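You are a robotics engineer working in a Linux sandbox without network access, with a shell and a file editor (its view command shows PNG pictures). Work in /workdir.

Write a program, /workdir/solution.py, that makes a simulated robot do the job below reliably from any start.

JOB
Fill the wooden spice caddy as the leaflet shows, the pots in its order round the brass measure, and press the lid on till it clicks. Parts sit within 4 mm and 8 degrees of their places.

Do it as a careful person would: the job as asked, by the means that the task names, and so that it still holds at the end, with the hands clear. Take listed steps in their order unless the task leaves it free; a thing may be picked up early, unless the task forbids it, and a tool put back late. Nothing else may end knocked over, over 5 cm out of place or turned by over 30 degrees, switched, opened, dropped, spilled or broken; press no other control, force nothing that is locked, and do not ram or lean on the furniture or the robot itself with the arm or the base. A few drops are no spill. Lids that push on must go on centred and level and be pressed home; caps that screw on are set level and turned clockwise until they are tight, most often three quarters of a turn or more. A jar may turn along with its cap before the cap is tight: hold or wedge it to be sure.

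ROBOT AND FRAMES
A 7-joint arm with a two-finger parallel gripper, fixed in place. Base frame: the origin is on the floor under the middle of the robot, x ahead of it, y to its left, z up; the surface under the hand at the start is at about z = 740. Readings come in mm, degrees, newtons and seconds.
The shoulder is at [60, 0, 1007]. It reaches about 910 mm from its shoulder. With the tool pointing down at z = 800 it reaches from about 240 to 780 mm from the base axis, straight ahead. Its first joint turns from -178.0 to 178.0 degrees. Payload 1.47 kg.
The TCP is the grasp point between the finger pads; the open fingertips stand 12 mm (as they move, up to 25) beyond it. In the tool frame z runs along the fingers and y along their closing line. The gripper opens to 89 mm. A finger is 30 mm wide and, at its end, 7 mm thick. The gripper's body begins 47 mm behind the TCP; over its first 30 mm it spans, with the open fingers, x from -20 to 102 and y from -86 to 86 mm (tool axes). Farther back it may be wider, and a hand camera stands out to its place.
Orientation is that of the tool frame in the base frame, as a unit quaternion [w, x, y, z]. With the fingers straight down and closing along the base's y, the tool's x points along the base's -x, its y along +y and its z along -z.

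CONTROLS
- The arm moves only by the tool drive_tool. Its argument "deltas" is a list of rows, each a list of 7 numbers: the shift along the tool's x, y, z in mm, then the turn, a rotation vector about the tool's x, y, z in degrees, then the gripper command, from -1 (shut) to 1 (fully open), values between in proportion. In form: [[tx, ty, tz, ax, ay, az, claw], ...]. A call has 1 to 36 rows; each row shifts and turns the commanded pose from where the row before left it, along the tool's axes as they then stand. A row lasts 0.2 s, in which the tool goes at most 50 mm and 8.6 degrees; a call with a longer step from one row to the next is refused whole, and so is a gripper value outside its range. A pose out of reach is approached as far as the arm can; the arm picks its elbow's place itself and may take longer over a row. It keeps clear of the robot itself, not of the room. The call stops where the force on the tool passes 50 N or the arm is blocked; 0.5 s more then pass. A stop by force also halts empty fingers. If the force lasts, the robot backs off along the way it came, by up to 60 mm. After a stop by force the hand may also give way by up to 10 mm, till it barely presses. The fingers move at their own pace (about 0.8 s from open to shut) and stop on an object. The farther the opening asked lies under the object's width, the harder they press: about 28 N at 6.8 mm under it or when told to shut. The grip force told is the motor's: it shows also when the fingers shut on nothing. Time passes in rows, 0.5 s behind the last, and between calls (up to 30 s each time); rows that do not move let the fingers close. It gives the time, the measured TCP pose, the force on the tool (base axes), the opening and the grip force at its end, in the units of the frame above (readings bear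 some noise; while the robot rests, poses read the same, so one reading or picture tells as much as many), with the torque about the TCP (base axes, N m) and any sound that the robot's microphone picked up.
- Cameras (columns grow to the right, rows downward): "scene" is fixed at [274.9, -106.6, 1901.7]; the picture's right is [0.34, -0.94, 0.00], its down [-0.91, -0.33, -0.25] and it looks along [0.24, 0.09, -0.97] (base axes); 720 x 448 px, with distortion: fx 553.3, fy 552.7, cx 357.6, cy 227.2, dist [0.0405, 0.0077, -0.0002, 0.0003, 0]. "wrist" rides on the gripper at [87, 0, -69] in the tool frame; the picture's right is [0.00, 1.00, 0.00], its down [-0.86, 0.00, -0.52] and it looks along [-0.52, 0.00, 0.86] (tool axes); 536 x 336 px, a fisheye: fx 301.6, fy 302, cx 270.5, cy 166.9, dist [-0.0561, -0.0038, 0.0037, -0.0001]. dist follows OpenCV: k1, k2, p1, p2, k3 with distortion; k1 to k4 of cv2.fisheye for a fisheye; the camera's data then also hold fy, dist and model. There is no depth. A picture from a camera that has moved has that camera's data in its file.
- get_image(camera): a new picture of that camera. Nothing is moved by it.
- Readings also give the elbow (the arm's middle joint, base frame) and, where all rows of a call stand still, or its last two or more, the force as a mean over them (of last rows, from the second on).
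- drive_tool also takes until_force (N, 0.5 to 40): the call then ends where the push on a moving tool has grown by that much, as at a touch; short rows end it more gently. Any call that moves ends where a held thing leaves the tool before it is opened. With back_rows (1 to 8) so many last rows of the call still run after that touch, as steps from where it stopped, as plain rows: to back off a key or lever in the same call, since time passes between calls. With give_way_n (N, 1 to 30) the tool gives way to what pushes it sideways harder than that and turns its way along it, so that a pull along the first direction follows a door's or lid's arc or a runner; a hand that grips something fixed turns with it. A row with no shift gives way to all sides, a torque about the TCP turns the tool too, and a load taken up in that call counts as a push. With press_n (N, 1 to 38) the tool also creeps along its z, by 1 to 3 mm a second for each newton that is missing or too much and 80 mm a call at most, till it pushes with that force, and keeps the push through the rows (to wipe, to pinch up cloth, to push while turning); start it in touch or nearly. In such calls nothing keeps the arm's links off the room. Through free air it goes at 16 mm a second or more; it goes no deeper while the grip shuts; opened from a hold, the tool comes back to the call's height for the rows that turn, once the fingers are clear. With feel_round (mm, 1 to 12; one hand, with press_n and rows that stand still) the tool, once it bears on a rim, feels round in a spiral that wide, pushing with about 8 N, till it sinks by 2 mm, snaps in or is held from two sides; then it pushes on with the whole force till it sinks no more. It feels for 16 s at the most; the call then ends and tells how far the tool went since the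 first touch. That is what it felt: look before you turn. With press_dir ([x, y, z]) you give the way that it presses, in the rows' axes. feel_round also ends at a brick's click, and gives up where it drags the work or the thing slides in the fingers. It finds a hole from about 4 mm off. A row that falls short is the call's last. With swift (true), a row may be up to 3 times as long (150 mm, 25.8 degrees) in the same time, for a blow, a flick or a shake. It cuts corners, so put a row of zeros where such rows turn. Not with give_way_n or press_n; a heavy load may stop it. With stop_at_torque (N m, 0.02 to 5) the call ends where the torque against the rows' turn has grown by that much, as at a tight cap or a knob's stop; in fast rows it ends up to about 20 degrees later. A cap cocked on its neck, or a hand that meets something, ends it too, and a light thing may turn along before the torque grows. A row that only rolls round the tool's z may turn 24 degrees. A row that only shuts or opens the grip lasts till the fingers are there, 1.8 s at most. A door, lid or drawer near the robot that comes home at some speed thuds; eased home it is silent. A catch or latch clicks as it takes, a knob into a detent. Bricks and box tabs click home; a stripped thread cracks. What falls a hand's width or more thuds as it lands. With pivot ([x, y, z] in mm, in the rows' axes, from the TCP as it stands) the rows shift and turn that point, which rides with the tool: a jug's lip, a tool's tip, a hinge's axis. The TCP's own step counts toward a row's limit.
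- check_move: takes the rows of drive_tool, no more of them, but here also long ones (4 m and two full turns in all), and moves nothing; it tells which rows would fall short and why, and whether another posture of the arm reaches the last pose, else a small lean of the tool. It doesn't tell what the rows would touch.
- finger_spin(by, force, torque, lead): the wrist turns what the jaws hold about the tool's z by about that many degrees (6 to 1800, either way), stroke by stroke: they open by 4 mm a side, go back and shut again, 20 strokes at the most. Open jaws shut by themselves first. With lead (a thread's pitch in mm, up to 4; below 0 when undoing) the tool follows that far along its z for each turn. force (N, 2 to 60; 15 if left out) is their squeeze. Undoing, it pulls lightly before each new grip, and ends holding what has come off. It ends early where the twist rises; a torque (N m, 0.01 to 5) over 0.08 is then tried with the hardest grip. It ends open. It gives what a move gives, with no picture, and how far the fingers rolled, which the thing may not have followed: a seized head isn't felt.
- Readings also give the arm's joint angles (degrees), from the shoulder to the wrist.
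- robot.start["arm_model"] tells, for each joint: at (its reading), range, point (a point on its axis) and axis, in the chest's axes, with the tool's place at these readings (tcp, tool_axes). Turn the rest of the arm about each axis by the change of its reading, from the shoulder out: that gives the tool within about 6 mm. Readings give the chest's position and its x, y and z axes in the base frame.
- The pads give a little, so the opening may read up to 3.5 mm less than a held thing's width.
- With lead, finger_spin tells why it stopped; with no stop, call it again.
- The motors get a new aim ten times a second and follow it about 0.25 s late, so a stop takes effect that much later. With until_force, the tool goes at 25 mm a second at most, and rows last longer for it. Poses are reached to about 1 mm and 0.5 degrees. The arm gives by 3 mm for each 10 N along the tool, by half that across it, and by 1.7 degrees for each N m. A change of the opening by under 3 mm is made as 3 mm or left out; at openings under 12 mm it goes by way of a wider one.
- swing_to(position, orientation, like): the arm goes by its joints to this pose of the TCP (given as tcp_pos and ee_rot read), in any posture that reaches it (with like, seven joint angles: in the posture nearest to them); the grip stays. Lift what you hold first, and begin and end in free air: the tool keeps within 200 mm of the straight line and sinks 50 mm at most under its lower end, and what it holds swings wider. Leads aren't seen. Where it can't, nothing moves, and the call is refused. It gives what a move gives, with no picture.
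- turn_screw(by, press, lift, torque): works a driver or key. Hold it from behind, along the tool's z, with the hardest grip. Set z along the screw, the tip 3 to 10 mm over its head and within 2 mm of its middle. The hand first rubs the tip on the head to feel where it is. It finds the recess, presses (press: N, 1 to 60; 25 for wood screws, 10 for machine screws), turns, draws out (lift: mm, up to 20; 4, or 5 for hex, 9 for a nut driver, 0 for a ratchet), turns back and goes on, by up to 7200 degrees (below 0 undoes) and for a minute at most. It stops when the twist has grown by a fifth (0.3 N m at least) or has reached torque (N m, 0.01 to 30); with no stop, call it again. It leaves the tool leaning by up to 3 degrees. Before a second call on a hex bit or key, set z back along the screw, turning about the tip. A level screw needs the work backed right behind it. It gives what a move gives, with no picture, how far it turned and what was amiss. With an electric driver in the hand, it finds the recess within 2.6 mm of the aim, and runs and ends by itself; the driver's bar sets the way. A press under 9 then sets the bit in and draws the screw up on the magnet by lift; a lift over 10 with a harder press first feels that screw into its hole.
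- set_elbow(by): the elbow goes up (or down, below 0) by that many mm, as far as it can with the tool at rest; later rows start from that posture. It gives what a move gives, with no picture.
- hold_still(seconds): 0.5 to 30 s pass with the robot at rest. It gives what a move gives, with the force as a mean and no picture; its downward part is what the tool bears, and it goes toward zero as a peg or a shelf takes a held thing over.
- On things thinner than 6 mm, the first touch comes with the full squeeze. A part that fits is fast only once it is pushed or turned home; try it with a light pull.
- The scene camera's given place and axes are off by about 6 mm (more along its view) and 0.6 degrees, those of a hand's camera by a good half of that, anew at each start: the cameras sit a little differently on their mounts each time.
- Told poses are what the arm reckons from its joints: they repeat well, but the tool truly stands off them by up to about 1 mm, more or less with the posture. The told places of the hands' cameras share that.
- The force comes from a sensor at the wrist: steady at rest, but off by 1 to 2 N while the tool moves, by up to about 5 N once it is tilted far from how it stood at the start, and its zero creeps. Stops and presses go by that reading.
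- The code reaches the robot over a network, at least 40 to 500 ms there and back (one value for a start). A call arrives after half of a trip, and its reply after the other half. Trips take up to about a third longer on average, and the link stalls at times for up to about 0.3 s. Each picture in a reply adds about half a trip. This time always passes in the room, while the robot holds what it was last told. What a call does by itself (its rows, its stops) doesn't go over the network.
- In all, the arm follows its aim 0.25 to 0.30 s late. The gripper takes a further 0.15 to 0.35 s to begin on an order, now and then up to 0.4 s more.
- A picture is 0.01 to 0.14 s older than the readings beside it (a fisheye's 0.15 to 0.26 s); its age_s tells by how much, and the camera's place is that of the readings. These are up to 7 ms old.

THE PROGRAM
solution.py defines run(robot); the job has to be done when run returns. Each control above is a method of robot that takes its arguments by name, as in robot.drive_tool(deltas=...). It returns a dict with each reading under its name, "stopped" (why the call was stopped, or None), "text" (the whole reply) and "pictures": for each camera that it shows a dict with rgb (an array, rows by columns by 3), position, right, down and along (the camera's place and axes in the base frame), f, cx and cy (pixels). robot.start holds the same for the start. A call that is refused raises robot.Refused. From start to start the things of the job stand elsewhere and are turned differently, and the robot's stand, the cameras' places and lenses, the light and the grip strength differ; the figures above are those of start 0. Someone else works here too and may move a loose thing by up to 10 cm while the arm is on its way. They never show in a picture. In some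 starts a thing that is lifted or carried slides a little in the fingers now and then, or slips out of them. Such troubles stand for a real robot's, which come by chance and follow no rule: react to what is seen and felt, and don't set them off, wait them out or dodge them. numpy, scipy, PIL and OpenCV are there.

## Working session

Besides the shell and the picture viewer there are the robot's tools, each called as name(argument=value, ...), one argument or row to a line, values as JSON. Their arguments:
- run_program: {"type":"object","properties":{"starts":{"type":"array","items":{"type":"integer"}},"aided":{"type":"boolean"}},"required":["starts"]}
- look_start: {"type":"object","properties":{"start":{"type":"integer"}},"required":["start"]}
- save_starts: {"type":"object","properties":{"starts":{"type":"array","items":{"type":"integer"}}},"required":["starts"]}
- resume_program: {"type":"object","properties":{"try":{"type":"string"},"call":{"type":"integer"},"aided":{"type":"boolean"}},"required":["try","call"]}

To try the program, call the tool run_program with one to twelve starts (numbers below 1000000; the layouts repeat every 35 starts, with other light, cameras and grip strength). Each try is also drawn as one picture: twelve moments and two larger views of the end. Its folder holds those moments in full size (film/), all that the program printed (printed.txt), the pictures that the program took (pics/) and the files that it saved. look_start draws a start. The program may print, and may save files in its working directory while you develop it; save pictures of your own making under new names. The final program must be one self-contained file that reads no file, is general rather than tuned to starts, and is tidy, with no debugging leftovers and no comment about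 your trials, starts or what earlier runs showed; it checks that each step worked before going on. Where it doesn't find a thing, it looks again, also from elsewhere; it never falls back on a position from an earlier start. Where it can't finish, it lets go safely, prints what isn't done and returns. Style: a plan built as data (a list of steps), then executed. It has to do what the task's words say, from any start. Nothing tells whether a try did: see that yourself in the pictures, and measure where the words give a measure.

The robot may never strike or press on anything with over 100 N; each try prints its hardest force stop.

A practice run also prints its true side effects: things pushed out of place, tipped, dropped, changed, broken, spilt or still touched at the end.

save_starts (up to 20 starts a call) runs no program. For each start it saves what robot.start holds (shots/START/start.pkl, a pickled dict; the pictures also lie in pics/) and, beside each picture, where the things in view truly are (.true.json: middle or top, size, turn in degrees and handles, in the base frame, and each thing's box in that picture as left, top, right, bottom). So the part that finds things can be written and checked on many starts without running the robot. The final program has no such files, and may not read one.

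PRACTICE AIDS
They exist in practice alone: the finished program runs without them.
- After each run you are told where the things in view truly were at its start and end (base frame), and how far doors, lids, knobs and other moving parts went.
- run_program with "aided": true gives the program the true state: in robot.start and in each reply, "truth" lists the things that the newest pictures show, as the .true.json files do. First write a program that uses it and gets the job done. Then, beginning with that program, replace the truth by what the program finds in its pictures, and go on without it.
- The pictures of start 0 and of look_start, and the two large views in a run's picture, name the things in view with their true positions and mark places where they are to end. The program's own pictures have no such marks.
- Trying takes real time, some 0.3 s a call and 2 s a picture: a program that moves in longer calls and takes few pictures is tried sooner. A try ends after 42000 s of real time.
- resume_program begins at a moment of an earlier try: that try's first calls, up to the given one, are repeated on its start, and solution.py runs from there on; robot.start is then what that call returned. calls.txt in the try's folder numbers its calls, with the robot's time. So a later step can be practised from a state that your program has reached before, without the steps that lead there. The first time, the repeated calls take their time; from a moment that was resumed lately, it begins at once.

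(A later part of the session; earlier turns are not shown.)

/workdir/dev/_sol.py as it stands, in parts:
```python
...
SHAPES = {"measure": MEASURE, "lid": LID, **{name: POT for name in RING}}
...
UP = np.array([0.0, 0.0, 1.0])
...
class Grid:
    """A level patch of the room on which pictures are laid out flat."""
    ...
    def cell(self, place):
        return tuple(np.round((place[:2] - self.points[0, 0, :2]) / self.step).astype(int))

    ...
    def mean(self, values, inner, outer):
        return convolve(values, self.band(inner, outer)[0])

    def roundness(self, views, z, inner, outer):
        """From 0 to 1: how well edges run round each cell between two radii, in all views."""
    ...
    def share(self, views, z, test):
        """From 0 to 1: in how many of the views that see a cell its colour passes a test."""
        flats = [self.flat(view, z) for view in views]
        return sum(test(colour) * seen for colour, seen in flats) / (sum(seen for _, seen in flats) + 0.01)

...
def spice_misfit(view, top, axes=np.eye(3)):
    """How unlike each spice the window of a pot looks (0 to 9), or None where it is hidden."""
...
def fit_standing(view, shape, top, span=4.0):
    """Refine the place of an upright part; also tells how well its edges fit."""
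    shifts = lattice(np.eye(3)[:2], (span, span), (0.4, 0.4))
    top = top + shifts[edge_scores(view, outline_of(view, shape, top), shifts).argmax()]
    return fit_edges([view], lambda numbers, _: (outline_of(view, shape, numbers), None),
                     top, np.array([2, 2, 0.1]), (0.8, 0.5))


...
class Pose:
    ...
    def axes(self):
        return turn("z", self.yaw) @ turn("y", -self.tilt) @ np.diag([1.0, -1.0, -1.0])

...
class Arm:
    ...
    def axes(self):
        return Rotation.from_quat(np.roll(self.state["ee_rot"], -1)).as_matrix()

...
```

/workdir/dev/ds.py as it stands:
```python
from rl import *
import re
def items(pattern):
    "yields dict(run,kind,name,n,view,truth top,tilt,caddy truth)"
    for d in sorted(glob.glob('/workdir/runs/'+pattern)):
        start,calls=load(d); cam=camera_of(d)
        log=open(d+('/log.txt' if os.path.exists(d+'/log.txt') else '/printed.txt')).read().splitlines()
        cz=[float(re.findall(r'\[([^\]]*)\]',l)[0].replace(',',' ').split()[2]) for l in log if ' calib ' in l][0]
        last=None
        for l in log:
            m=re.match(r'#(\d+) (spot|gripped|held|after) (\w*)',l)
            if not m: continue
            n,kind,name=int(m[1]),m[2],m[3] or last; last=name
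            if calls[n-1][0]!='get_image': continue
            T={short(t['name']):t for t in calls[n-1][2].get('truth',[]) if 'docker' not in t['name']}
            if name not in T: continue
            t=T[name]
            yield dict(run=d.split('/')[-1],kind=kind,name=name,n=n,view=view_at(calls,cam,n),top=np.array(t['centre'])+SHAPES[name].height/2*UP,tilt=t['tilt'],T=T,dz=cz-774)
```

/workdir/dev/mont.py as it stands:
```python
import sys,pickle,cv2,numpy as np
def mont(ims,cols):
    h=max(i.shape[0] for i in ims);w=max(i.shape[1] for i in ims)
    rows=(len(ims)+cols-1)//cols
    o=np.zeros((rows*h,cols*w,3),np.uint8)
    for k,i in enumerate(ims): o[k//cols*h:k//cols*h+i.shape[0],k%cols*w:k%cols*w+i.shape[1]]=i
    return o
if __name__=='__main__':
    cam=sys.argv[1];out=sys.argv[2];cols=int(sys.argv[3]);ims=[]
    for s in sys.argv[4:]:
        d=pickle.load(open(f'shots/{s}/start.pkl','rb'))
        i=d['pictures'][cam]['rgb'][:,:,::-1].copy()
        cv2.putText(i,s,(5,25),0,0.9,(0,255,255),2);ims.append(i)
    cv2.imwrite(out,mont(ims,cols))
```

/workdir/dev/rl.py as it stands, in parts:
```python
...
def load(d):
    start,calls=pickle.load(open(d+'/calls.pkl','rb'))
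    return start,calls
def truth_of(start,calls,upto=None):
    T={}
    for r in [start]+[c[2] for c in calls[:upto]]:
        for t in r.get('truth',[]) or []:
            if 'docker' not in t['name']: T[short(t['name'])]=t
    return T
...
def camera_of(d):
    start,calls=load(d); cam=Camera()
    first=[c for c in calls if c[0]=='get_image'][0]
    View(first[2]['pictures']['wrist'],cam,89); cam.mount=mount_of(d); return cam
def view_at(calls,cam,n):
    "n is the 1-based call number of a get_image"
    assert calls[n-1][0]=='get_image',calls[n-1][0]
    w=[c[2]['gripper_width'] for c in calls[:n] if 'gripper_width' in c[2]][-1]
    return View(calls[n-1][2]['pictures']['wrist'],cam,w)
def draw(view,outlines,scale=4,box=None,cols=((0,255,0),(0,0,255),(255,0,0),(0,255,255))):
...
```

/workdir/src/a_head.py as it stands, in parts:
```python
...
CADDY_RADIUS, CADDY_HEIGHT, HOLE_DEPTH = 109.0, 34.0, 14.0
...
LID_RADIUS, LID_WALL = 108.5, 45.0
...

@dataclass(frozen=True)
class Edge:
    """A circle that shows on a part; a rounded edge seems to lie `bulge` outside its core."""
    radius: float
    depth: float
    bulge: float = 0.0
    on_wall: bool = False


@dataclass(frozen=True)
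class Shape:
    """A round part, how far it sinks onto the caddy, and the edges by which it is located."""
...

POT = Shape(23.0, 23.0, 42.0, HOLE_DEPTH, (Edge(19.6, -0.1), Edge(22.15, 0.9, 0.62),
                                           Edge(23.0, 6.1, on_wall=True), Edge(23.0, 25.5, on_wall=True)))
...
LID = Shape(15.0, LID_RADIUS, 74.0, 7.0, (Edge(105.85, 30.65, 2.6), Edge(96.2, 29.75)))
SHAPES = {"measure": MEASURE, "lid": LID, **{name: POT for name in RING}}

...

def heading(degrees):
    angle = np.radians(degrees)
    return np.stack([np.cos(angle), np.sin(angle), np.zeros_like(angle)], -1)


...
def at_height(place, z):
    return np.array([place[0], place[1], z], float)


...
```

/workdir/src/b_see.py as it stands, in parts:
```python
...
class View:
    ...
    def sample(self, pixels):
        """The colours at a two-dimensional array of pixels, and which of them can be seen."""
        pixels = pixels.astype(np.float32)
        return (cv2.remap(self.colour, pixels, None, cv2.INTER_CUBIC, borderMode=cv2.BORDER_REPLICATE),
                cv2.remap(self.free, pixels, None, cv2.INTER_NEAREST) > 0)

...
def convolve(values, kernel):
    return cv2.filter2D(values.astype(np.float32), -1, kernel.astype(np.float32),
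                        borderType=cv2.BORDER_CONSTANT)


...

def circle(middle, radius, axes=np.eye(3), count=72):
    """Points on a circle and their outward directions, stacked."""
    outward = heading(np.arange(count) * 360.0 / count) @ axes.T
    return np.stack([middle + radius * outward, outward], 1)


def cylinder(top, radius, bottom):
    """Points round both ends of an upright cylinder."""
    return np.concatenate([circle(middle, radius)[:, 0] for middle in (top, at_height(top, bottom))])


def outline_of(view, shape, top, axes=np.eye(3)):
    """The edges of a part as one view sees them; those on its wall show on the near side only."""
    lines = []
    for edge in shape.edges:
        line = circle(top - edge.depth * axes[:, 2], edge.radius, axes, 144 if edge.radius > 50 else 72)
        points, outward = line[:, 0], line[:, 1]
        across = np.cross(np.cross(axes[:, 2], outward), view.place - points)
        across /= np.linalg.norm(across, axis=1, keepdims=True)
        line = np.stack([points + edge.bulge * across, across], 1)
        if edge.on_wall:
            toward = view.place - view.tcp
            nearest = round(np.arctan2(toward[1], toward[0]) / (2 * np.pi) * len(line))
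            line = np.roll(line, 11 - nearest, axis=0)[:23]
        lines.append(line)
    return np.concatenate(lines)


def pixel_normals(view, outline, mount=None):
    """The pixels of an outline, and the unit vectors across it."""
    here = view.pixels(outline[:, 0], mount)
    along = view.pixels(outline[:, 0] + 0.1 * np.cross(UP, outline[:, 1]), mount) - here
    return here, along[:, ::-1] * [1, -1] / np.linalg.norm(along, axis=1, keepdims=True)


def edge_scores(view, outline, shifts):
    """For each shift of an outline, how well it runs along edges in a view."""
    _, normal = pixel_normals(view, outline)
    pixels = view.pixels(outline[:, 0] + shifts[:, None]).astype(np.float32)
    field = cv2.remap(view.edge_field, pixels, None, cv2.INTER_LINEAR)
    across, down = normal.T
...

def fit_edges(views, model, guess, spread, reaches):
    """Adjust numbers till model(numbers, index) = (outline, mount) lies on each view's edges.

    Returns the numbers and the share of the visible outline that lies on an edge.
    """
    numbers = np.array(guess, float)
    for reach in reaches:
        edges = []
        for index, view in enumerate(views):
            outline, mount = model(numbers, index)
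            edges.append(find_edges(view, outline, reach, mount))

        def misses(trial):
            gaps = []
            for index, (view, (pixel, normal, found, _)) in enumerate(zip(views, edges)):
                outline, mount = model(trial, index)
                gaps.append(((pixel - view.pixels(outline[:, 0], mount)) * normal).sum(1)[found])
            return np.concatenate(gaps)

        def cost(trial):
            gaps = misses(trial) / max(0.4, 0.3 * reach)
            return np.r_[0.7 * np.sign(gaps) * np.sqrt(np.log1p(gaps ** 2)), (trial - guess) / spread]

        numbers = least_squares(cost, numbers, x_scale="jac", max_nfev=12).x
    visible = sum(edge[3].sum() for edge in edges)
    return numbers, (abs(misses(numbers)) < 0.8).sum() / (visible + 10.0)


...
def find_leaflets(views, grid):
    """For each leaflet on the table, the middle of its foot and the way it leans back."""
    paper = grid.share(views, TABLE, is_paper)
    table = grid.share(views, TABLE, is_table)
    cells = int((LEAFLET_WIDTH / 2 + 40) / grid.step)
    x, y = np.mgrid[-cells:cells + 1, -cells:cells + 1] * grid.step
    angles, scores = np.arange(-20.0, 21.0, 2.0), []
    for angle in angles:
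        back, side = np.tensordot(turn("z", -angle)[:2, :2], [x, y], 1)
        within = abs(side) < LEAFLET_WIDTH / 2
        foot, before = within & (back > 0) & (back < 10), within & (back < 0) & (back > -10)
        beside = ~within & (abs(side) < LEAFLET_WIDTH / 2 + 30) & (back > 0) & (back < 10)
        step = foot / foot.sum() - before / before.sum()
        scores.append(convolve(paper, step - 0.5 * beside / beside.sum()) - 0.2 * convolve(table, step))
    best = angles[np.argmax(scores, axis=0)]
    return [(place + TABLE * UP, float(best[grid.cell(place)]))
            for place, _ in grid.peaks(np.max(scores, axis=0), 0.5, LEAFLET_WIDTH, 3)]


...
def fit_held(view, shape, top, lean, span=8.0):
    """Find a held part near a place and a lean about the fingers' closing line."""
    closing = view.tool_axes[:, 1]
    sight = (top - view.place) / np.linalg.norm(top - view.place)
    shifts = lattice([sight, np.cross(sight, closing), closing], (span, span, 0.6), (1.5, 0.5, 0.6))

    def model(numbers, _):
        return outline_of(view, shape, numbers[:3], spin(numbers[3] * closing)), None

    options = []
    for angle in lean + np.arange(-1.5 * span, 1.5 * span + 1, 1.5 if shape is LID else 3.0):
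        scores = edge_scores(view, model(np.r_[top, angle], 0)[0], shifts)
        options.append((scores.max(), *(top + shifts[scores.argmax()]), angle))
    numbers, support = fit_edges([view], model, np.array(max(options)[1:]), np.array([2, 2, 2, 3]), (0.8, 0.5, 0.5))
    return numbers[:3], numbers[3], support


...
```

View /workdir/viz/a.png

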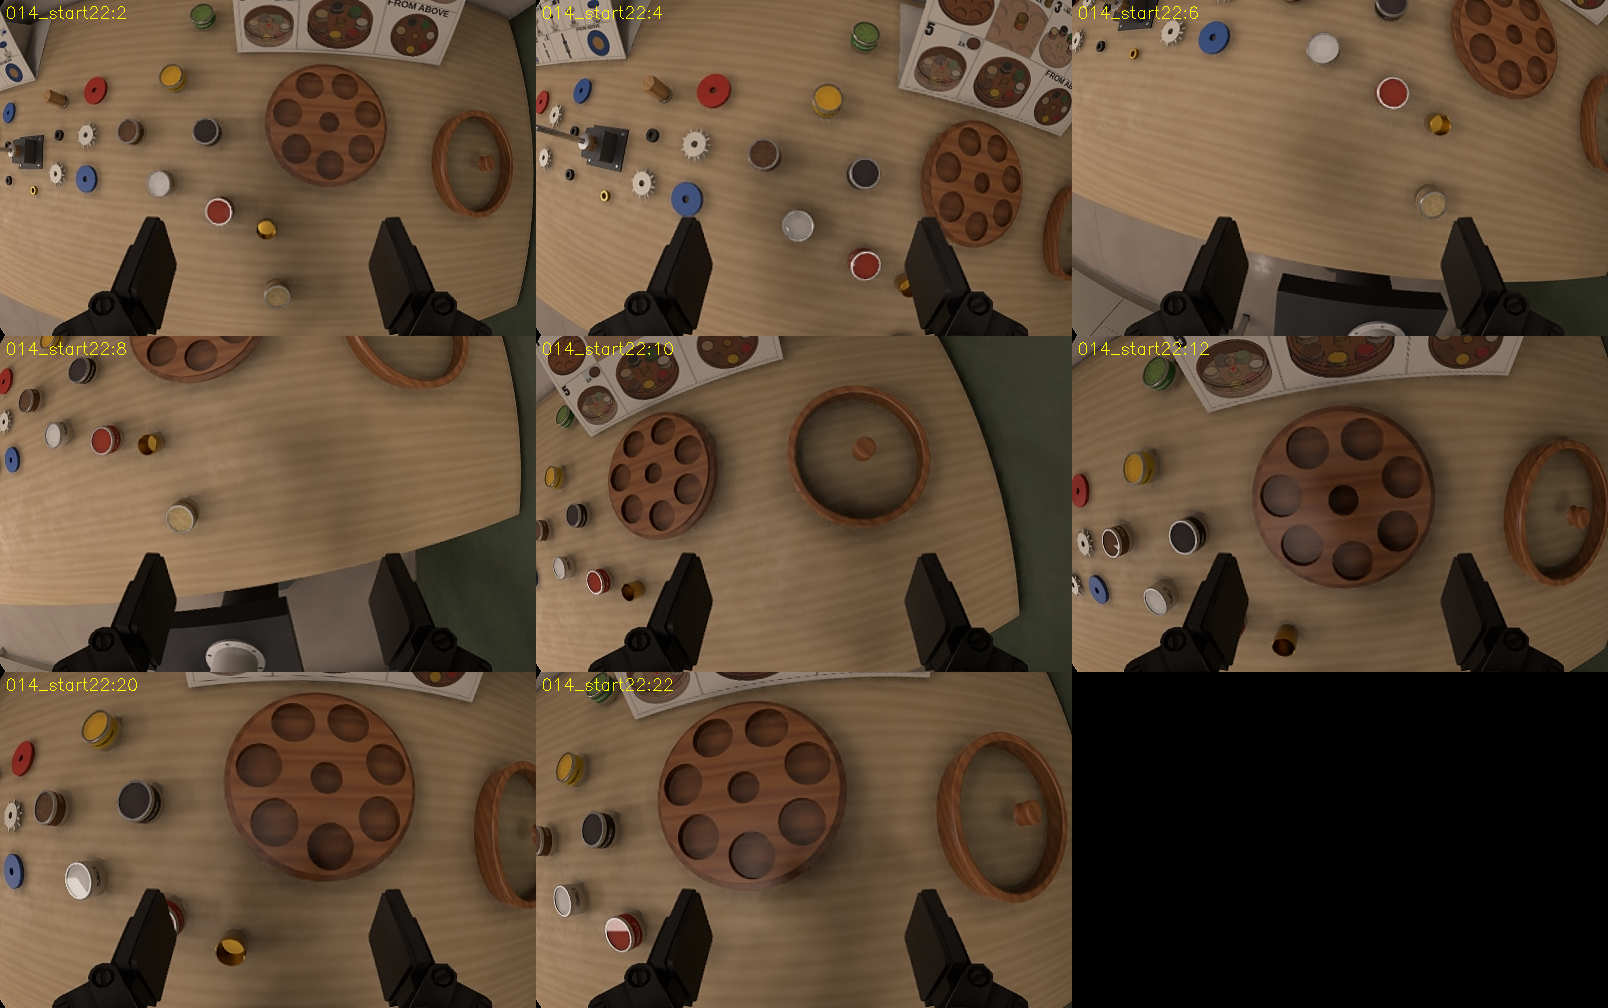

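View /workdir/viz/b.png

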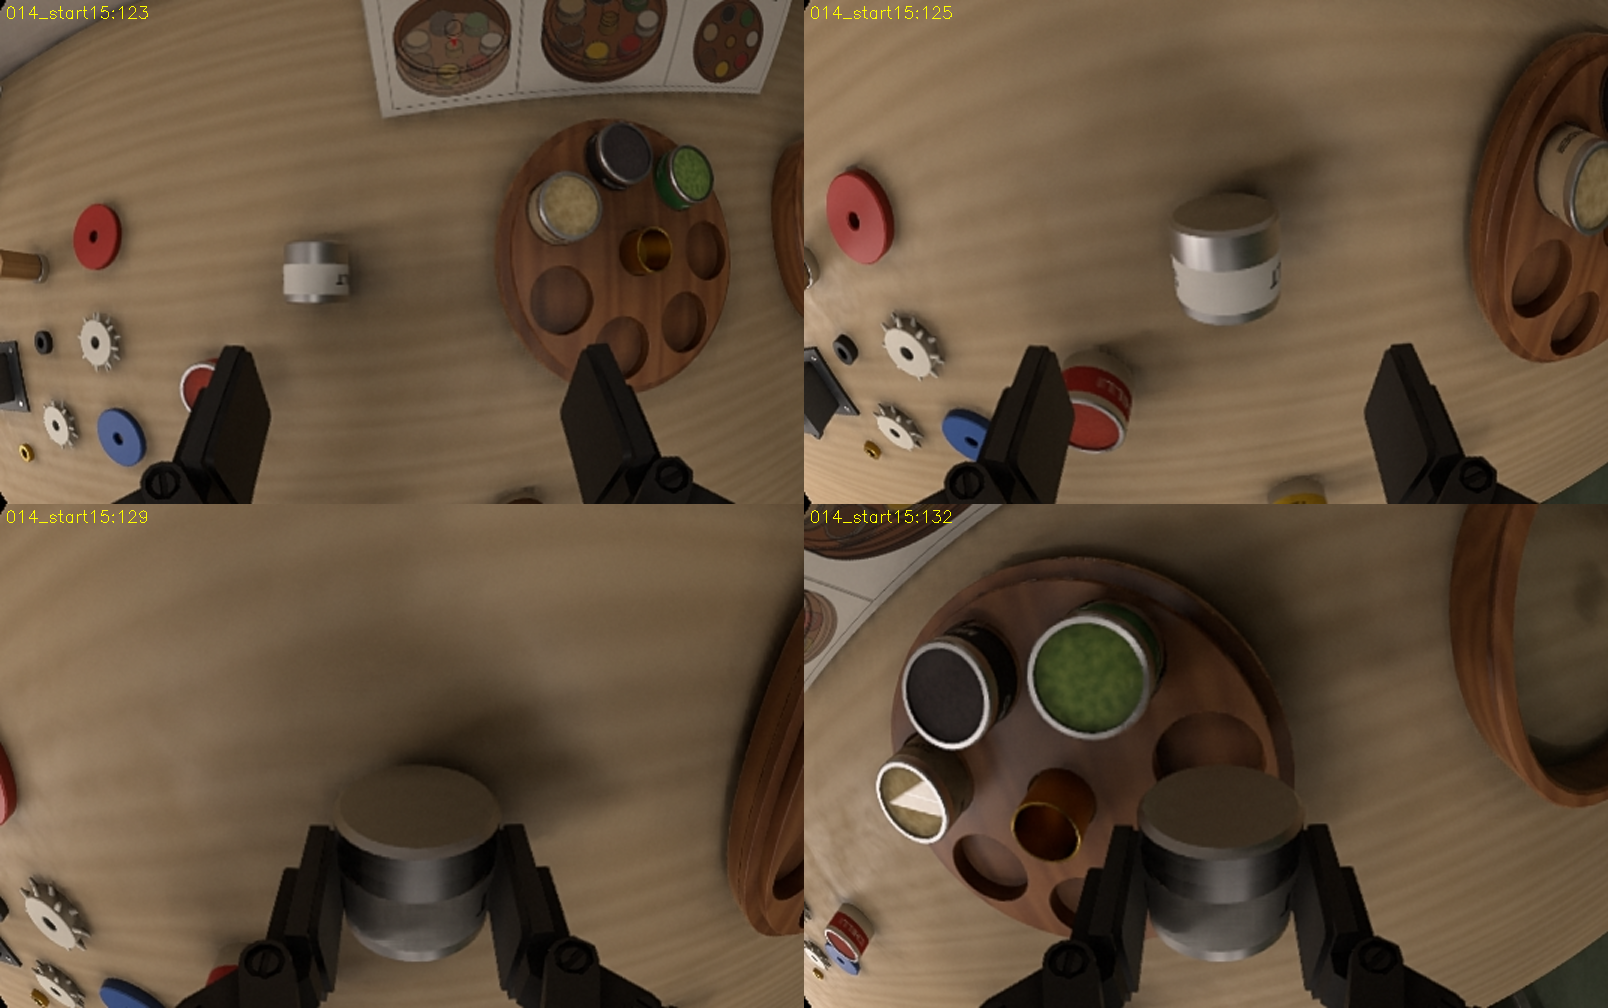

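```bash
cd /workdir/dev; cat lib.py; cat > t15.py <<'E'
from rl import *
d='../runs/014_start22'; s,c=load(d); cam=camera_of(d)
T=truth_of(s,c,20)
print({k:v['centre'] for k,v in T.items()})
views=[view_at(c,cam,n) for n in (2,4,6,8,10,12)]
print(cam.table)
for name in ('measure','brown','beige'):
    p=np.array(T[name]['centre'],float); top=p+SHAPES[name].height/2*UP
    g=Grid(top,40,40,2.0)
    z=top[2]
    if name=='measure':
        brass = g.share(views, z, is_brass); dark = g.share(views, z, lambda colour: colour[..., 0] < -0.4)
        i=g.cell(top)
        print('brass',g.mean(brass,0,14)[i],g.mean(brass,18,21)[i],'dark',g.mean(dark,0,14)[i],'round',g.roundness(views,z,13.5,17)[i],g.roundness(views,z,13.5,17).max())
        print([g.roundness([v],z,13.5,17)[i] for v in views])
    else:
        i=g.cell(top)
        print(name,g.roundness(views, z, 18.5, 24.0)[i],g.roundness(views, z, 3,9)[i],[ (lambda m: m and round(float(m[name]),1))(spice_misfit(v,top)) for v in views])
        print([g.roundness([v],z,18.5,24)[i] for v in views])
E
python3 t15.py
```

```text
import sys,glob,pickle,time,os
import numpy as np
np.set_printoptions(suppress=True,precision=2,linewidth=200)
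sys.path.insert(0,'/workdir/dev')
src=''.join(open(f).read() for f in sorted(glob.glob('/workdir/src/*.py')))
open('/workdir/dev/_sol.py','w').write(src)
from _sol import *
import _sol
from mont import mont
def short(n): return n.split()[0] if 'pot' in n else n.split()[-1]
_sol.LOG=lambda *a:None
{'caddy': [693.0, -97.0, 757.0], 'yellow': [780.0, 180.0, 761.0], 'red': [544.0, 88.0, 761.0], 'white': [589.0, 194.0, 761.0], 'green': [908.0, 132.0, 761.0], 'black': [678.0, 111.0, 761.0], 'beige': [394.0, -9.0, 761.0], 'brown': [683.0, 259.0, 761.0], 'measure': [515.0, 10.0, 760.0], 'lid': [624.0, -422.0, 777.0], 'ring': [595.0, 380.0, 745.0], 'wheel': [605.0, 470.0, 747.0], 'leaflet': [930.0, -146.0, 873.0]}
[0.22 0.29]
brass 0.71140826 0.16115594 dark 0.6936295 round 0.80696833 0.80696833
[np.float32(0.6834353), np.float32(0.42954212), np.float32(0.72285175), np.float32(0.647055), np.float32(0.63157976), np.float32(0.71551865)]
brown 0.725497 0.0102925105 [0.2, 0.1, None, 0.6, None, 0.8]
[np.float32(0.6430348), np.float32(0.6551288), np.float32(-1.3988288e-17), np.float32(0.6042185), np.float32(0.26650417), np.float32(0.62213385)]
beige 0.6134469 -0.003939551 [0.1, None, 0.1, 0.1, None, None]
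[np.float32(0.53414047), np.float32(0.0), np.float32(0.49128443), np.float32(0.56953704), np.float32(0.0), np.float32(0.0)]
```

```bash
cd /workdir/dev; for d in ../runs/014* ../runs/013*; do f=$d/log.txt; [ -f $f ] || f=$d/printed.txt; grep ' loose ' $f | sed 's/.*} //' | cut -c1-200; done; python3 - <<'E'
import json,glob
for s in range(35):
    T={}
    for f in glob.glob(f'/workdir/shots/{s}/pics/*.true.json')+glob.glob(f'/workdir/shots/{s}/*.true.json'):
        d=json.load(open(f)); d=d if isinstance(d,list) else d.get('things',d)
        for t in d:
            if 'leaflet' in t['name'] : T[t['name']]=(t['centre'][:2],t.get('yaw'),t.get('size'))
    print(s,list(T.values()))
E
```

```text
(([788.  50. 740.] 0.00) ([996. 442. 740.] 0.00))
(([ 778. -414.  740.] 0.00) ([784. 442. 740.] 0.00) ([996.  78. 740.] 0.00))
(([756. -80. 740.] 0.00) ([994. 456. 740.] -2.00) ([1000. -624.  740.] 0.00))
(([788. -52. 740.] 0.00) ([998. 474. 740.] -2.00))
(([ 834. -148.  740.] 0.00) ([220. 442. 740.] 0.00) ([ 220. -142.  740.] 0.00))
(([788.   0. 740.] 0.00) ([994. 442. 740.] 0.00) ([ 994. -542.  740.] 0.00))
(([788. -48. 740.] 0.00) ([998. 442. 740.] -2.00) ([ 996. -450.  740.] 0.00))
(([788. -52. 740.] 0.00) ([998. 450. 740.] 0.00))
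(([820. -76. 740.] 2.00))
(([838.   0. 740.] 0.00))
(([834.  28. 740.] 0.00) ([220. 442. 740.] 0.00))
(([788.   0. 740.] 0.00) ([994. 508. 740.] 0.00) ([ 998. -474.  740.] 0.00))
0 []
1 []
2 []
3 []
4 []
5 []
6 []
7 []
8 []
9 []
10 []
11 []
12 []
13 []
14 []
15 []
16 []
17 []
18 []
19 []
20 []
21 []
22 []
23 []
24 []
25 []
26 []
27 [([884.0, 100.0], -90.0, [420.0, 193.0, 265.0])]
28 []
29 []
30 []
31 []
32 []
33 []
34 []
```

```bash
cd /workdir/dev; python3 - <<'E'
from rl import *
import re
s,c=load('../runs/014_start15')
print([j['range'] for j in s['arm_model']['joints']] if 'joints' in s['arm_model'] else s['arm_model'])
for n in range(113,124):
    r=c[n-1][2]; print(n,c[n-1][0],r.get('tcp_pos'),r.get('t'),r.get('gripper_width'),r.get('stopped'),r.get('heard'))
sup={}
for d in glob.glob('../runs/014*'):
    for l in open(d+'/log.txt'):
        w=l.split()
        if len(w)>2 and w[1] in('spot','gripped','held','after'):
            sup.setdefault((w[1],w[2] if w[2] in('lid','measure') else 'pot'),[]).append(float(w[-1]))
for k,v in sorted(sup.items()): print(k,np.sort(v)[:14],np.median(v))
E
cat ../runs/014_start15/calls.txt | sed -n 115,119p | cut -c1-250
```

```text
{'at': [-99.43, -47.33, 63.13, 120.62, 41.03, 86.63, 130.78], 'range': [[-175.0, 175.0], [-116.0, 118.0], [-175.0, 175.0], [-3.0, 181.0], [-175.0, 175.0], [-95.0, 178.0], [-175.0, 175.0]], 'point': [[60.0, 0.0, 0.0], [60.0, 0.0, 0.0], [95.3, 212.5, 198.6], [138.8, 189.0, 216.0], [403.2, -39.0, 254.1], [403.2, -39.0, 254.1], [452.8, -96.5, 157.1]], 'axis': [[0.0, 0.0, 1.0], [0.9865, -0.1638, 0.0], [0.1204, 0.7253, 0.6778], [0.5449, 0.5224, -0.6559], [0.6528, -0.7552, -0.0592], [0.7565, 0.654, -0.0007], [-0.0008, -0.0002, -1.0]], 'slides': [False, False, False, False, False, False, False], 'tcp': [452.7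, -96.6, 7.3], 'tool_axes': [[-1.0, -0.0011, 0.0008], [-0.0011, 1.0, -0.0002], [-0.0008, -0.0002, -1.0]]}
113 drive_tool [725.9, -148.3, 831.8] 192.0 62.2 None None
114 drive_tool [726.4, -148.3, 787.0] 195.8 62.2 None None
115 drive_tool [726.5, -148.3, 787.3] 197.6 45.5 None None
116 get_image None None None None None
117 drive_tool [725.8, -148.1, 865.9] 199.5 34.4 stopped in row 7: the held thing left the tool; the commanded pose is now the measured one None
118 hold_still [726.0, -147.7, 866.2] 202.1 0.0 None None
119 drive_tool [726.0, -147.7, 866.2] 203.8 88.8 None None
120 drive_tool [610.8, -84.3, 962.3] 205.8 88.8 None None
121 get_image None None None None None
122 drive_tool [606.9, -198.0, 960.6] 207.5 88.8 None None
123 get_image None None None None None
('after', 'lid') [0.78 0.87 0.9  0.91] 0.885
('after', 'measure') [0.59 0.62 0.64 0.67 0.74] 0.64
('after', 'pot') [0.34 0.42 0.54 0.54 0.54 0.58 0.59 0.62 0.68 0.69 0.7  0.71 0.72 0.75] 0.78
('gripped', 'lid') [0.6  0.81 0.82 0.82 0.84] 0.82
('gripped', 'measure') [0.57 0.62 0.63 0.64 0.67] 0.63
('gripped', 'pot') [0.1  0.4  0.41 0.53 0.57 0.65 0.66 0.67 0.68 0.69 0.69 0.7  0.71 0.74] 0.815
('held', 'lid') [0.81 0.86 0.88 0.93] 0.87
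('held', 'measure') [0.61 0.61 0.7  0.71 0.74] 0.7
('held', 'pot') [0.39 0.44 0.46 0.55 0.6  0.6  0.65 0.68 0.68 0.69 0.69 0.69 0.71 0.71] 0.8
('spot', 'lid') [0.78 0.82 0.89 0.91 0.91] 0.89
('spot', 'measure') [0.23 0.61 0.62 0.64 0.67 0.67] 0.63
('spot', 'pot') [0.36 0.41 0.41 0.6  0.61 0.68 0.69 0.7  0.71 0.72 0.72 0.73 0.74 0.75] 0.795
115 197.6 s drive_tool
116 197.6 s get_image
117 199.5 s drive_tool
118 202.1 s hold_still
119 203.8 s drive_tool
```

```bash
cd /workdir; cp -r src src_v2; cat dev/t14.py; cat dev/t11.py
python3 - <<'E'
import re
p='/workdir/src/a_head.py'; s=open(p).read()
a=s.index('@dataclass(frozen=True)\nclass Edge'); b=s.index('@dataclass(frozen=True)\nclass Shape')
s=s[:a]+'''@dataclass(frozen=True)
class Edge:
    """A circle that borders some faces of a part; a rounded edge seems to lie `bulge` outside its core."""
    radius: float
    depth: float
    faces: tuple
    bulge: float = 0.0


'''+s[b:]
a=s.index('POT = Shape('); b=s.index('SHAPES = ')
s=s[:a]+'''TOP, WALL, BASE = ("top",), ("wall",), ("base",)
POT = Shape(23.0, 23.0, 42.0, HOLE_DEPTH, (Edge(19.6, -0.1, TOP), Edge(22.15, 0.9, TOP + WALL, 0.62),
                                           Edge(23.0, 6.1, WALL), Edge(23.0, 25.5, WALL)))
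MEASURE = Shape(16.0, 16.0, 40.0, HOLE_DEPTH, (Edge(14.4, -0.3, TOP), Edge(15.6, 0.5, TOP + WALL),
                                               Edge(15.7, 37.8, WALL + BASE)))
LID = Shape(15.0, LID_RADIUS, 74.0, 7.0, (Edge(105.85, 30.65, TOP, 2.6), Edge(96.2, 29.75, TOP)))
'''+s[b:]
s=s.replace('''def heading(degrees):''','''def unit(vectors):
    return vectors / (np.linalg.norm(vectors, axis=-1, keepdims=True) + 1e-9)


def heading(degrees):''')
open(p,'w').write(s)

p='/workdir/src/b_see.py'; s=open(p).read()
a=s.index('def circle('); b=s.index('def fit_edges(')
s=s[:a]+'''def circle(middle, radius, axes=np.eye(3), count=72):
    """A circle as an outline: its points and their tangents, stacked."""
    outward = heading(np.arange(count) * 360.0 / count) @ axes.T
    return np.stack([middle + radius * outward, np.cross(axes[:, 2], outward)], 1)


def cylinder(top, radius, bottom):
    """Points round both ends of an upright cylinder."""
    return np.concatenate([circle(middle, radius)[:, 0] for middle in (top, at_height(top, bottom))])


def outline_of(view, shape, top, axes=np.eye(3)):
    """The edges of a part as one view sees them; points that face away get no tangent."""
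    axis, lines = axes[:, 2], []
    for edge in shape.edges:
        line = circle(top - edge.depth * axis, edge.radius, axes, 144 if edge.radius > 50 else 72)
        points, tangents = line[:, 0], line[:, 1]
        sight = unit(view.place - points)
        facing = {"top": sight @ axis, "wall": (sight * np.cross(tangents, axis)).sum(1), "base": -sight @ axis}
        shown = np.max([facing[face] for face in edge.faces], axis=0) > 0.18
        lines.append(np.stack([points + edge.bulge * unit(np.cross(tangents, sight)), tangents * shown[:, None]], 1))
    return np.concatenate(lines)


def pixel_normals(view, outline, mount=None):
    """The pixels of an outline, and the unit vectors across it."""
    here = view.pixels(outline[:, 0], mount)
    along = view.pixels(outline[:, 0] + 0.1 * outline[:, 1], mount) - here
    return here, unit(along[:, ::-1] * [1, -1])


def edge_scores(view, outline, shifts):
    """For each shift of an outline, how well it runs along edges in a view."""
    outline = outline[outline[:, 1].any(1)]
    across, down = pixel_normals(view, outline)[1].T
    pixels = view.pixels(outline[:, 0] + shifts[:, None]).astype(np.float32)
    field = cv2.remap(view.edge_field, pixels, None, cv2.INTER_LINEAR)
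    return (field[..., 0] * (across ** 2 - down ** 2) + field[..., 1] * 2 * across * down).mean(1)


def find_edges(view, outline, reach, mount):
    """The strongest colour step within reach of each point of an outline: pixel, normal, found, visible."""
    points, tangents = outline[:, 0], outline[:, 1]
    here, normal = pixel_normals(view, outline, mount)
    across = unit(np.cross(tangents, view.place - points))
    span = np.maximum(reach * abs(((view.pixels(points + across, mount) - here) * normal).sum(1)), 1.2)
    steps = np.arange(-span.max() - 2.5, span.max() + 2.5, 0.25)
    colour, seen = view.sample(here[:, None] + steps[:, None] * normal[:, None])
    slope = np.gradient(cv2.GaussianBlur(colour, (15, 1), 2.8), 0.25, axis=1)
    strength = np.linalg.norm(slope * [1, 2, 2], axis=-1)
    inside = abs(steps) <= span[:, None]
    peak = (strength >= np.roll(strength, 1, 1)) & (strength >= np.roll(strength, -1, 1)) & inside
    best = (strength * peak).argmax(1)
    visible = (seen | ~inside).all(1) & tangents.any(1)
    found = visible & ((strength * peak).max(1) > 0.03)
    return here + steps[best][:, None] * normal, normal, found, visible


'''+s[b:]
s=s.replace('''        scores.append(convolve(paper, step - 0.5 * beside / beside.sum()) - 0.2 * convolve(table, step))
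''','''        score = convolve(paper, step - 0.5 * beside / beside.sum()) - 0.2 * convolve(table, step)
        scores.append(score * (convolve(table, before / before.sum()) > 0.2))
''')
s=s.replace("sight = (top - view.place) / np.linalg.norm(top - view.place)","sight = unit(top - view.place)")
open(p,'w').write(s)
E
```

```text
from ds import *
# consistency of in-hand fits
pat=sys.argv[1]
I=list(items(pat)); g=None
for i in I:
    v=i['view']; sh=SHAPES[i['name']]; t0=i['top']+i['dz']*UP
    if i['kind']=='gripped':
        f,s=fit_standing(v,sh,t0); g=(f-v.tcp)@v.tool_axes
        t=time.time(); h,l,s2=fit_held(v,sh,f,0.0); t=time.time()-t
        txt=f"{i['run'][4:]:9s}{i['name']:8s} stand {(f-t0)@v.tool_axes} {s:.2f} y={g[1]:5.2f} free {(h-f)@v.tool_axes} {l:5.1f} {s2:.2f} {t:.1f}s"
    if i['kind']=='held':
        e=v.tcp+v.tool_axes@g; h,l,s=fit_held(v,sh,e,0.0)
        print(txt,f"| held {(h-e)@v.tool_axes} {l:5.1f} {s:.2f} tilt {i['tilt']}")
from lib import *
import json
LF={}
for d in glob.glob('runs/007_*'):
    for l in pickle.load(open(d+'/explore.pkl','rb')):
        for t in l['truth']:
            if t['name']=='spice caddy leaflet': LF[int(d.split('start')[1])]=t
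for s in map(int,sys.argv[1:]) if sys.argv[1:] else range(35):
    T={}
    for c in('scene','wrist'):
        for t in json.load(open(f'shots/{s}/pics/000_{c}.true.json'))['things']:
            T[short(t['name'])]=t
            if t['name']=='spice caddy leaflet': LF[s]=t
    j=Table(); t0=time.time()
    j.caddy=Caddy(np.r_[T['caddy']['centre'][:2],774.],180+(T['caddy']['yaw']+90+25.7)%(360/7)-25.7)
    j.loose={n:np.r_[T[n]['centre'][:2],T[n]['foot_top_z'][1]] for n in SHAPES}
    j.leaflets=[(np.array([LF[s]['centre'][0]-96.5,LF[s]['centre'][1],740]),LF[s]['yaw']+90)] if s in LF else [(np.array([max(787,j.caddy.top[0]+129),j.caddy.top[1]-20,740]),0)]
    j.bare=np.ones(ROOM.points.shape[:2]); o=[]
    for n in('measure','beige','black','green','white','brown','red','yellow','lid'):
        g=j.plan_grasp(n,j.caddy.seat(n),20); txt=''
        if g is None:
            goal=j.free_spot(n,j.loose[n]); g=j.plan_grasp(n,goal,65); txt=f'[{g and (int(g.tilt),int(g.drop),round(g.pick_yaw-bearing(j.loose[n])))}]'; j.loose[n]=goal; g=j.plan_grasp(n,j.caddy.seat(n),30)
        if txt or not g or g.tilt>0: o.append(n+txt+(f'{int(g.tilt)}' if g else 'NONE'))
        del j.loose[n]; j.seated.append(n)
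    print(s,round(T['caddy']['yaw']),'' if s in LF else '?',*o,round(time.time()-t0,1))
```

```bash
cd /workdir; ls; diff -rq src src_v2; grep -n "faces\|def unit" src/*.py | head; cd dev; timeout 500 python3 t14.py '014_start[28]' | cut -c1-190
```

```text
dev
pics
runs
shots
solution.py
src
src_v1
src_v2
start0
viz
Files src/a_head.py and src_v2/a_head.py differ
Files src/b_see.py and src_v2/b_see.py differ
src/a_head.py:33:    """A circle that borders some faces of a part; a rounded edge seems to lie `bulge` outside its core."""
src/a_head.py:36:    faces: tuple
src/a_head.py:87:def unit(vectors):
src/b_see.py:174:        shown = np.max([facing[face] for face in edge.faces], axis=0) > 0.18
start2   measure  stand [-0.34  1.2  -0.01] 0.67 y=-0.19 free [-5.61 -0.64  4.92]  -2.5 0.64 0.3s | held [ 0.36  0.11 -0.33]   0.7 0.67 tilt 1
start2   beige    stand [-0.43  1.14 -0.11] 0.67 y= 0.11 free [ 0.38 -0.06 -0.47]   0.2 0.69 0.3s | held [ 0.58  0.04 -0.65]   0.7 0.71 tilt 0
start2   black    stand [-0.73  1.92  0.04] 0.78 y= 0.21 free [-0.19 -0.04  0.23]  -0.3 0.78 0.3s | held [-0.34 -0.13  0.36]   0.0 0.63 tilt 0
start2   green    stand [-0.52  1.49 -0.21] 0.69 y= 0.09 free [ 0.2  -0.15 -0.28]   0.4 0.67 0.3s | held [ 0.26  0.02 -0.66]   1.3 0.52 tilt 0
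start2   white    stand [-0.09  1.82 -0.15] 0.57 y=-0.06 free [ 0.64  0.02 -0.69]   0.2 0.66 0.3s | held [ 0.72  0.   -0.96]   0.5 0.74 tilt 0
start2   brown    stand [0.18 1.64 0.08] 0.81 y=-0.17 free [-0.12  0.    0.1 ]   0.1 0.79 0.3s | held [-0.07 -0.03 -0.01]   0.1 0.69 tilt 0
start2   red      stand [-0.57  1.76  0.07] 0.75 y=-0.02 free [-0.23  0.01  0.24]  -0.2 0.73 0.3s | held [-0.21 -0.01 -0.05]   0.5 0.64 tilt 1
start2   yellow   stand [-0.02  2.    0.11] 0.68 y= 0.15 free [-0.33 -0.    0.4 ]   0.1 0.69 0.3s | held [-0.77 -0.14  0.97]  -1.0 0.65 tilt 0
start2   lid      stand [ 1.03  2.   -0.07] 0.74 y= 0.11 free [ 0.58 -0.02  0.01]  -0.5 0.73 0.5s | held [ 0.51  0.36 -0.02]  -0.3 0.83 tilt 0
start8   measure  stand [-0.42  0.66 -0.15] 0.67 y= 0.30 free [ 1.04  0.06 -1.08]  -0.1 0.80 0.2s | held [ 0.65  0.14 -0.76]   0.0 0.76 tilt 0
start8   beige    stand [-0.74 -0.23 -0.22] 0.71 y= 0.37 free [ 0.97  0.05 -0.95]   0.1 0.80 0.3s | held [ 0.98  0.14 -0.9 ]   0.3 0.85 tilt 0
start8   black    stand [-0.27  0.3  -0.12] 0.85 y= 0.54 free [ 0.11 -0.   -0.13]  -0.2 0.86 0.3s | held [ 0.03 -0.01  3.57]  -0.2 0.80 tilt 0
start8   green    stand [ 0.08  0.82 -0.03] 0.85 y= 0.37 free [ 0.03  0.01 -0.02]  -0.2 0.89 0.3s | held [ 0.21  0.05 -0.17]  -0.3 0.83 tilt 0
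start8   white    stand [-0.03  0.54 -0.1 ] 0.68 y= 0.31 free [ 0.32 -0.08 -0.41]   0.1 0.67 0.2s | held [ 0.52  0.03 -0.74]   0.2 0.77 tilt 0
start8   brown    stand [-0.41 -0.31 -0.2 ] 0.88 y= 0.23 free [ 0.3   0.01 -0.35]  -0.1 0.89 0.2s | held [ 0.33  0.12 -0.35]   0.3 0.85 tilt 0
start8   red      stand [-0.96  0.56 -0.08] 0.90 y= 0.37 free [ 0.   -0.02 -0.01]  -0.3 0.90 0.3s | held [ 0.24 -0.34  1.98]   1.1 0.86 tilt 1
start8   yellow   stand [0.   0.39 0.04] 0.83 y= 0.42 free [-0.3  -0.    0.31]  -0.3 0.86 0.3s | held [-0.31  0.06  0.5 ]  -1.4 0.75 tilt 0
start8   lid      stand [-0.18 -0.79 -0.15] 0.84 y= 0.30 free [ 0.44 -0.04 -0.01]  -0.4 0.84 0.5s | held [ 0.34 -0.15  5.92]  -0.2 0.93 tilt 0
```

```bash
cd /workdir/dev; cat > t16.py <<'E'
from ds import *
ims=[]
for i in items('01[34]_start*'):
    if i['name']!='measure' or i['kind']!='gripped': continue
    v=i['view']; sh=MEASURE; t0=i['top']+i['dz']*UP
    f,s=fit_standing(v,sh,t0); o=outline_of(v,sh,f); o=o[o[:,1].any(1)]
    im=draw(v,[o[::3]],3,170); cv2.putText(im,i['run']+' %.2f'%s,(5,18),0,0.55,(0,255,255),1); ims.append(im)
cv2.imwrite('../viz/a.png',mont(ims[:10],5))
E
python3 t16.py
```

```text
(no output)
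```

View /workdir/viz/a.png

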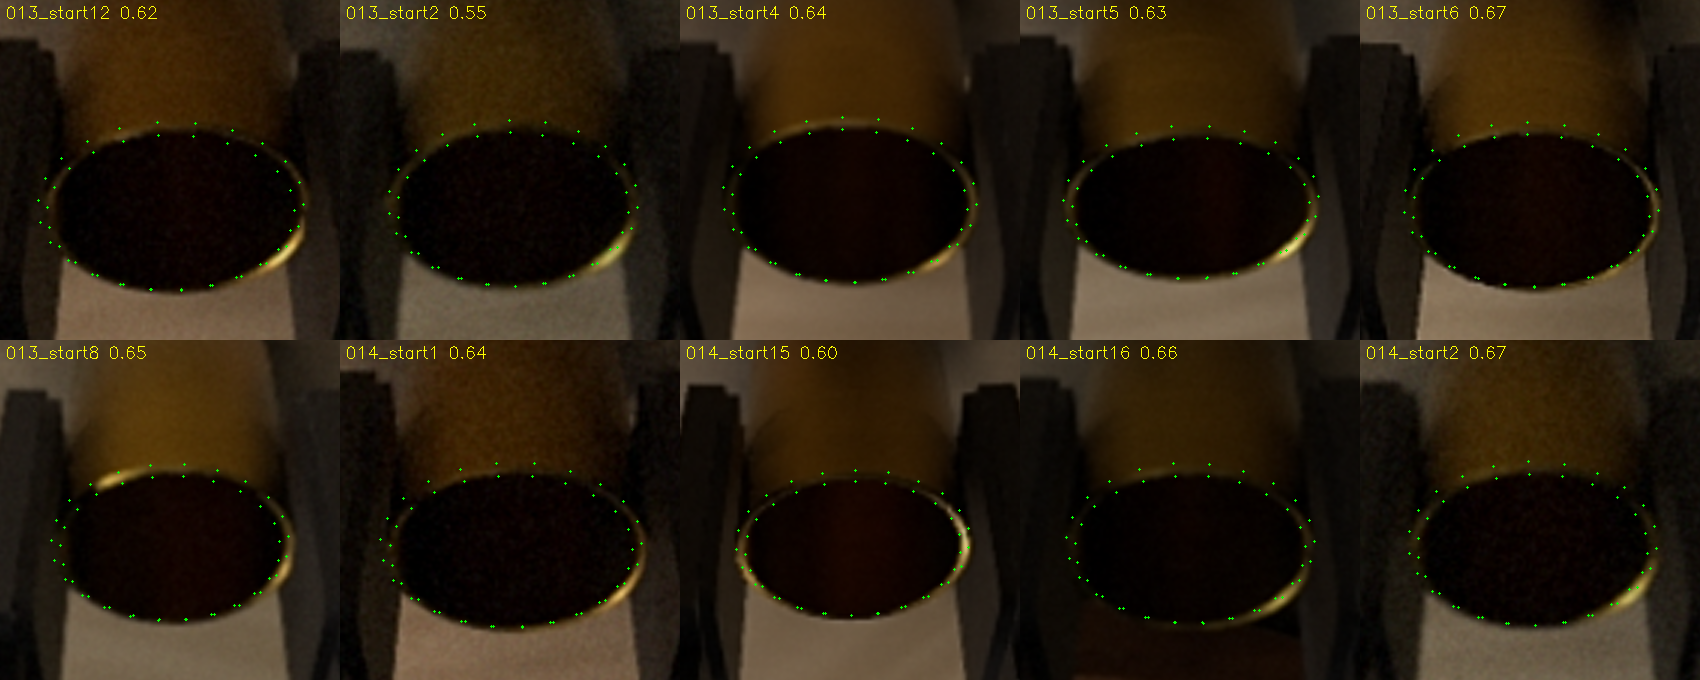

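```bash
cd /workdir; python3 - <<'E'
p='/workdir/src/b_see.py'; s=open(p).read()
s=s.replace('''        scores = edge_scores(view, model(np.r_[top, angle], 0)[0], shifts)
        options.append''','''        scores = edge_scores(view, model(np.r_[top, angle], 0)[0], shifts) - unlikely - 0.002 * abs(angle - lean)
        options.append''')
s=s.replace('''(span, span, 0.6), (1.5, 0.5, 0.6))

    def model''','''(span, span, 0.6), (1.5, 0.5, 0.6))
    unlikely = abs(shifts) @ [0.012, 0.012, 0.002]

    def model''')
open(p,'w').write(s)
E
cd dev; timeout 570 python3 t14.py '01[34]_start*' > /tmp/t14.txt; grep measure /tmp/t14.txt | cut -c1-190;  python3 - <<'E'
import re
import numpy as np
for l in open('/tmp/t14.txt'):
    b=[np.array(x.split(),float) for x in re.findall(r'\[([^\]]*)\]',l)]
    if 'measure' not in l and (np.linalg.norm(b[1])>1.3 or np.linalg.norm(b[2])>1.5): print(l.strip())
E
wc -l /tmp/t14.txt
```

```text
start12  measure  stand [-0.53 -1.86 -0.  ] 0.62 y=-0.56 free [-0.26  0.    0.13]   0.5 0.66 0.2s | held [ 1.42  0.64 -1.22]   0.2 0.71 tilt 0
start2   measure  stand [-0.33  1.67 -0.03] 0.55 y= 0.04 free [ 0.17 -0.07 -0.19]   0.3 0.54 0.2s | held [ 0.13 -0.66  0.03]   0.2 0.62 tilt 0
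start4   measure  stand [-0.72 -0.2  -0.04] 0.64 y=-0.23 free [ 0.48  0.23 -0.49]   0.1 0.70 0.2s | held [ 0.49  0.04 -0.48]   0.4 0.76 tilt 0
start5   measure  stand [1.2  0.49 0.01] 0.63 y= 0.32 free [-1.45  0.02  1.57]   0.9 0.71 0.2s | held [-0.24 -0.16  0.11]   0.4 0.76 tilt 0
start6   measure  stand [0.54 0.78 0.05] 0.67 y=-0.26 free [-0.55  0.2   0.55]   0.1 0.65 0.3s | held [-0.05 -0.28 -0.18]   0.3 0.72 tilt 0
start8   measure  stand [-1.16 -0.37 -0.06] 0.65 y=-0.31 free [ 1.14  0.58 -1.13]  -0.1 0.73 0.2s | held [ 1.09  0.44 -1.02]  -0.1 0.74 tilt 0
start1   measure  stand [ 0.28 -0.5   0.04] 0.64 y=-0.30 free [-0.68 -0.05  0.7 ]  -0.0 0.69 0.2s | held [ 0.13  0.55 -0.15]  -0.2 0.73 tilt 0
start15  measure  stand [0.51 0.2  0.04] 0.60 y= 0.04 free [-0.99  0.06  1.1 ]   0.2 0.62 0.2s | held [ 0.34 -0.14 -0.56]  -0.4 0.69 tilt 0
start16  measure  stand [0.46 0.02 0.08] 0.66 y= 0.12 free [-1.15 -0.38  1.06]   0.4 0.73 0.2s | held [ 0.56 -0.49 -0.86]  -0.0 0.65 tilt 0
start2   measure  stand [-0.34  1.2  -0.01] 0.67 y=-0.19 free [ 0.04  0.   -0.07]   0.3 0.65 0.2s | held [ 0.36  0.11 -0.33]   0.7 0.67 tilt 1
start8   measure  stand [-0.42  0.66 -0.15] 0.67 y= 0.30 free [ 1.02  0.12 -1.05]  -0.1 0.80 0.3s | held [ 0.65  0.14 -0.76]   0.0 0.76 tilt 0
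start15  white    stand [-1.75 -2.84 -0.17] 0.38 y=-3.23 free [ 1.33 -0.14 -1.2 ]   1.1 0.39 0.3s | held [ 0.3   0.39 -0.32]   0.8 0.36 tilt 90
start15  white    stand [-1.75 -2.84 -0.17] 0.38 y=-3.23 free [ 1.33 -0.14 -1.2 ]   1.1 0.39 0.3s | held [-1.28  0.61  2.91]   2.1 0.36 tilt 99
start15  white    stand [-1.79  0.87 -0.16] 0.32 y= 0.05 free [ 0.24 -0.02 -0.26]  -1.2 0.42 0.3s | held [-0.84 -0.29  2.66]  -6.1 0.49 tilt 87
start15  white    stand [-1.79  0.87 -0.16] 0.32 y= 0.05 free [ 0.24 -0.02 -0.26]  -1.2 0.42 0.3s | held [-0.34 -0.64  3.67]   1.3 0.38 tilt 101
start8   beige    stand [-0.74 -0.23 -0.22] 0.71 y= 0.37 free [ 0.93  0.04 -0.92]   0.1 0.80 0.3s | held [ 0.98  0.14 -0.9 ]   0.3 0.85 tilt 0
start8   black    stand [-0.27  0.3  -0.12] 0.85 y= 0.54 free [ 0.11 -0.   -0.13]  -0.2 0.86 0.2s | held [ 0.03 -0.01  3.57]  -0.2 0.80 tilt 0
start8   red      stand [-0.96  0.56 -0.08] 0.90 y= 0.37 free [ 0.   -0.02 -0.01]  -0.3 0.90 0.2s | held [ 0.25 -0.34  1.96]   1.1 0.86 tilt 1
start8   lid      stand [-0.18 -0.79 -0.15] 0.84 y= 0.30 free [ 0.44 -0.04 -0.01]  -0.4 0.84 0.5s | held [ 0.34 -0.15  5.92]  -0.2 0.93 tilt 0
86 /tmp/t14.txt
```

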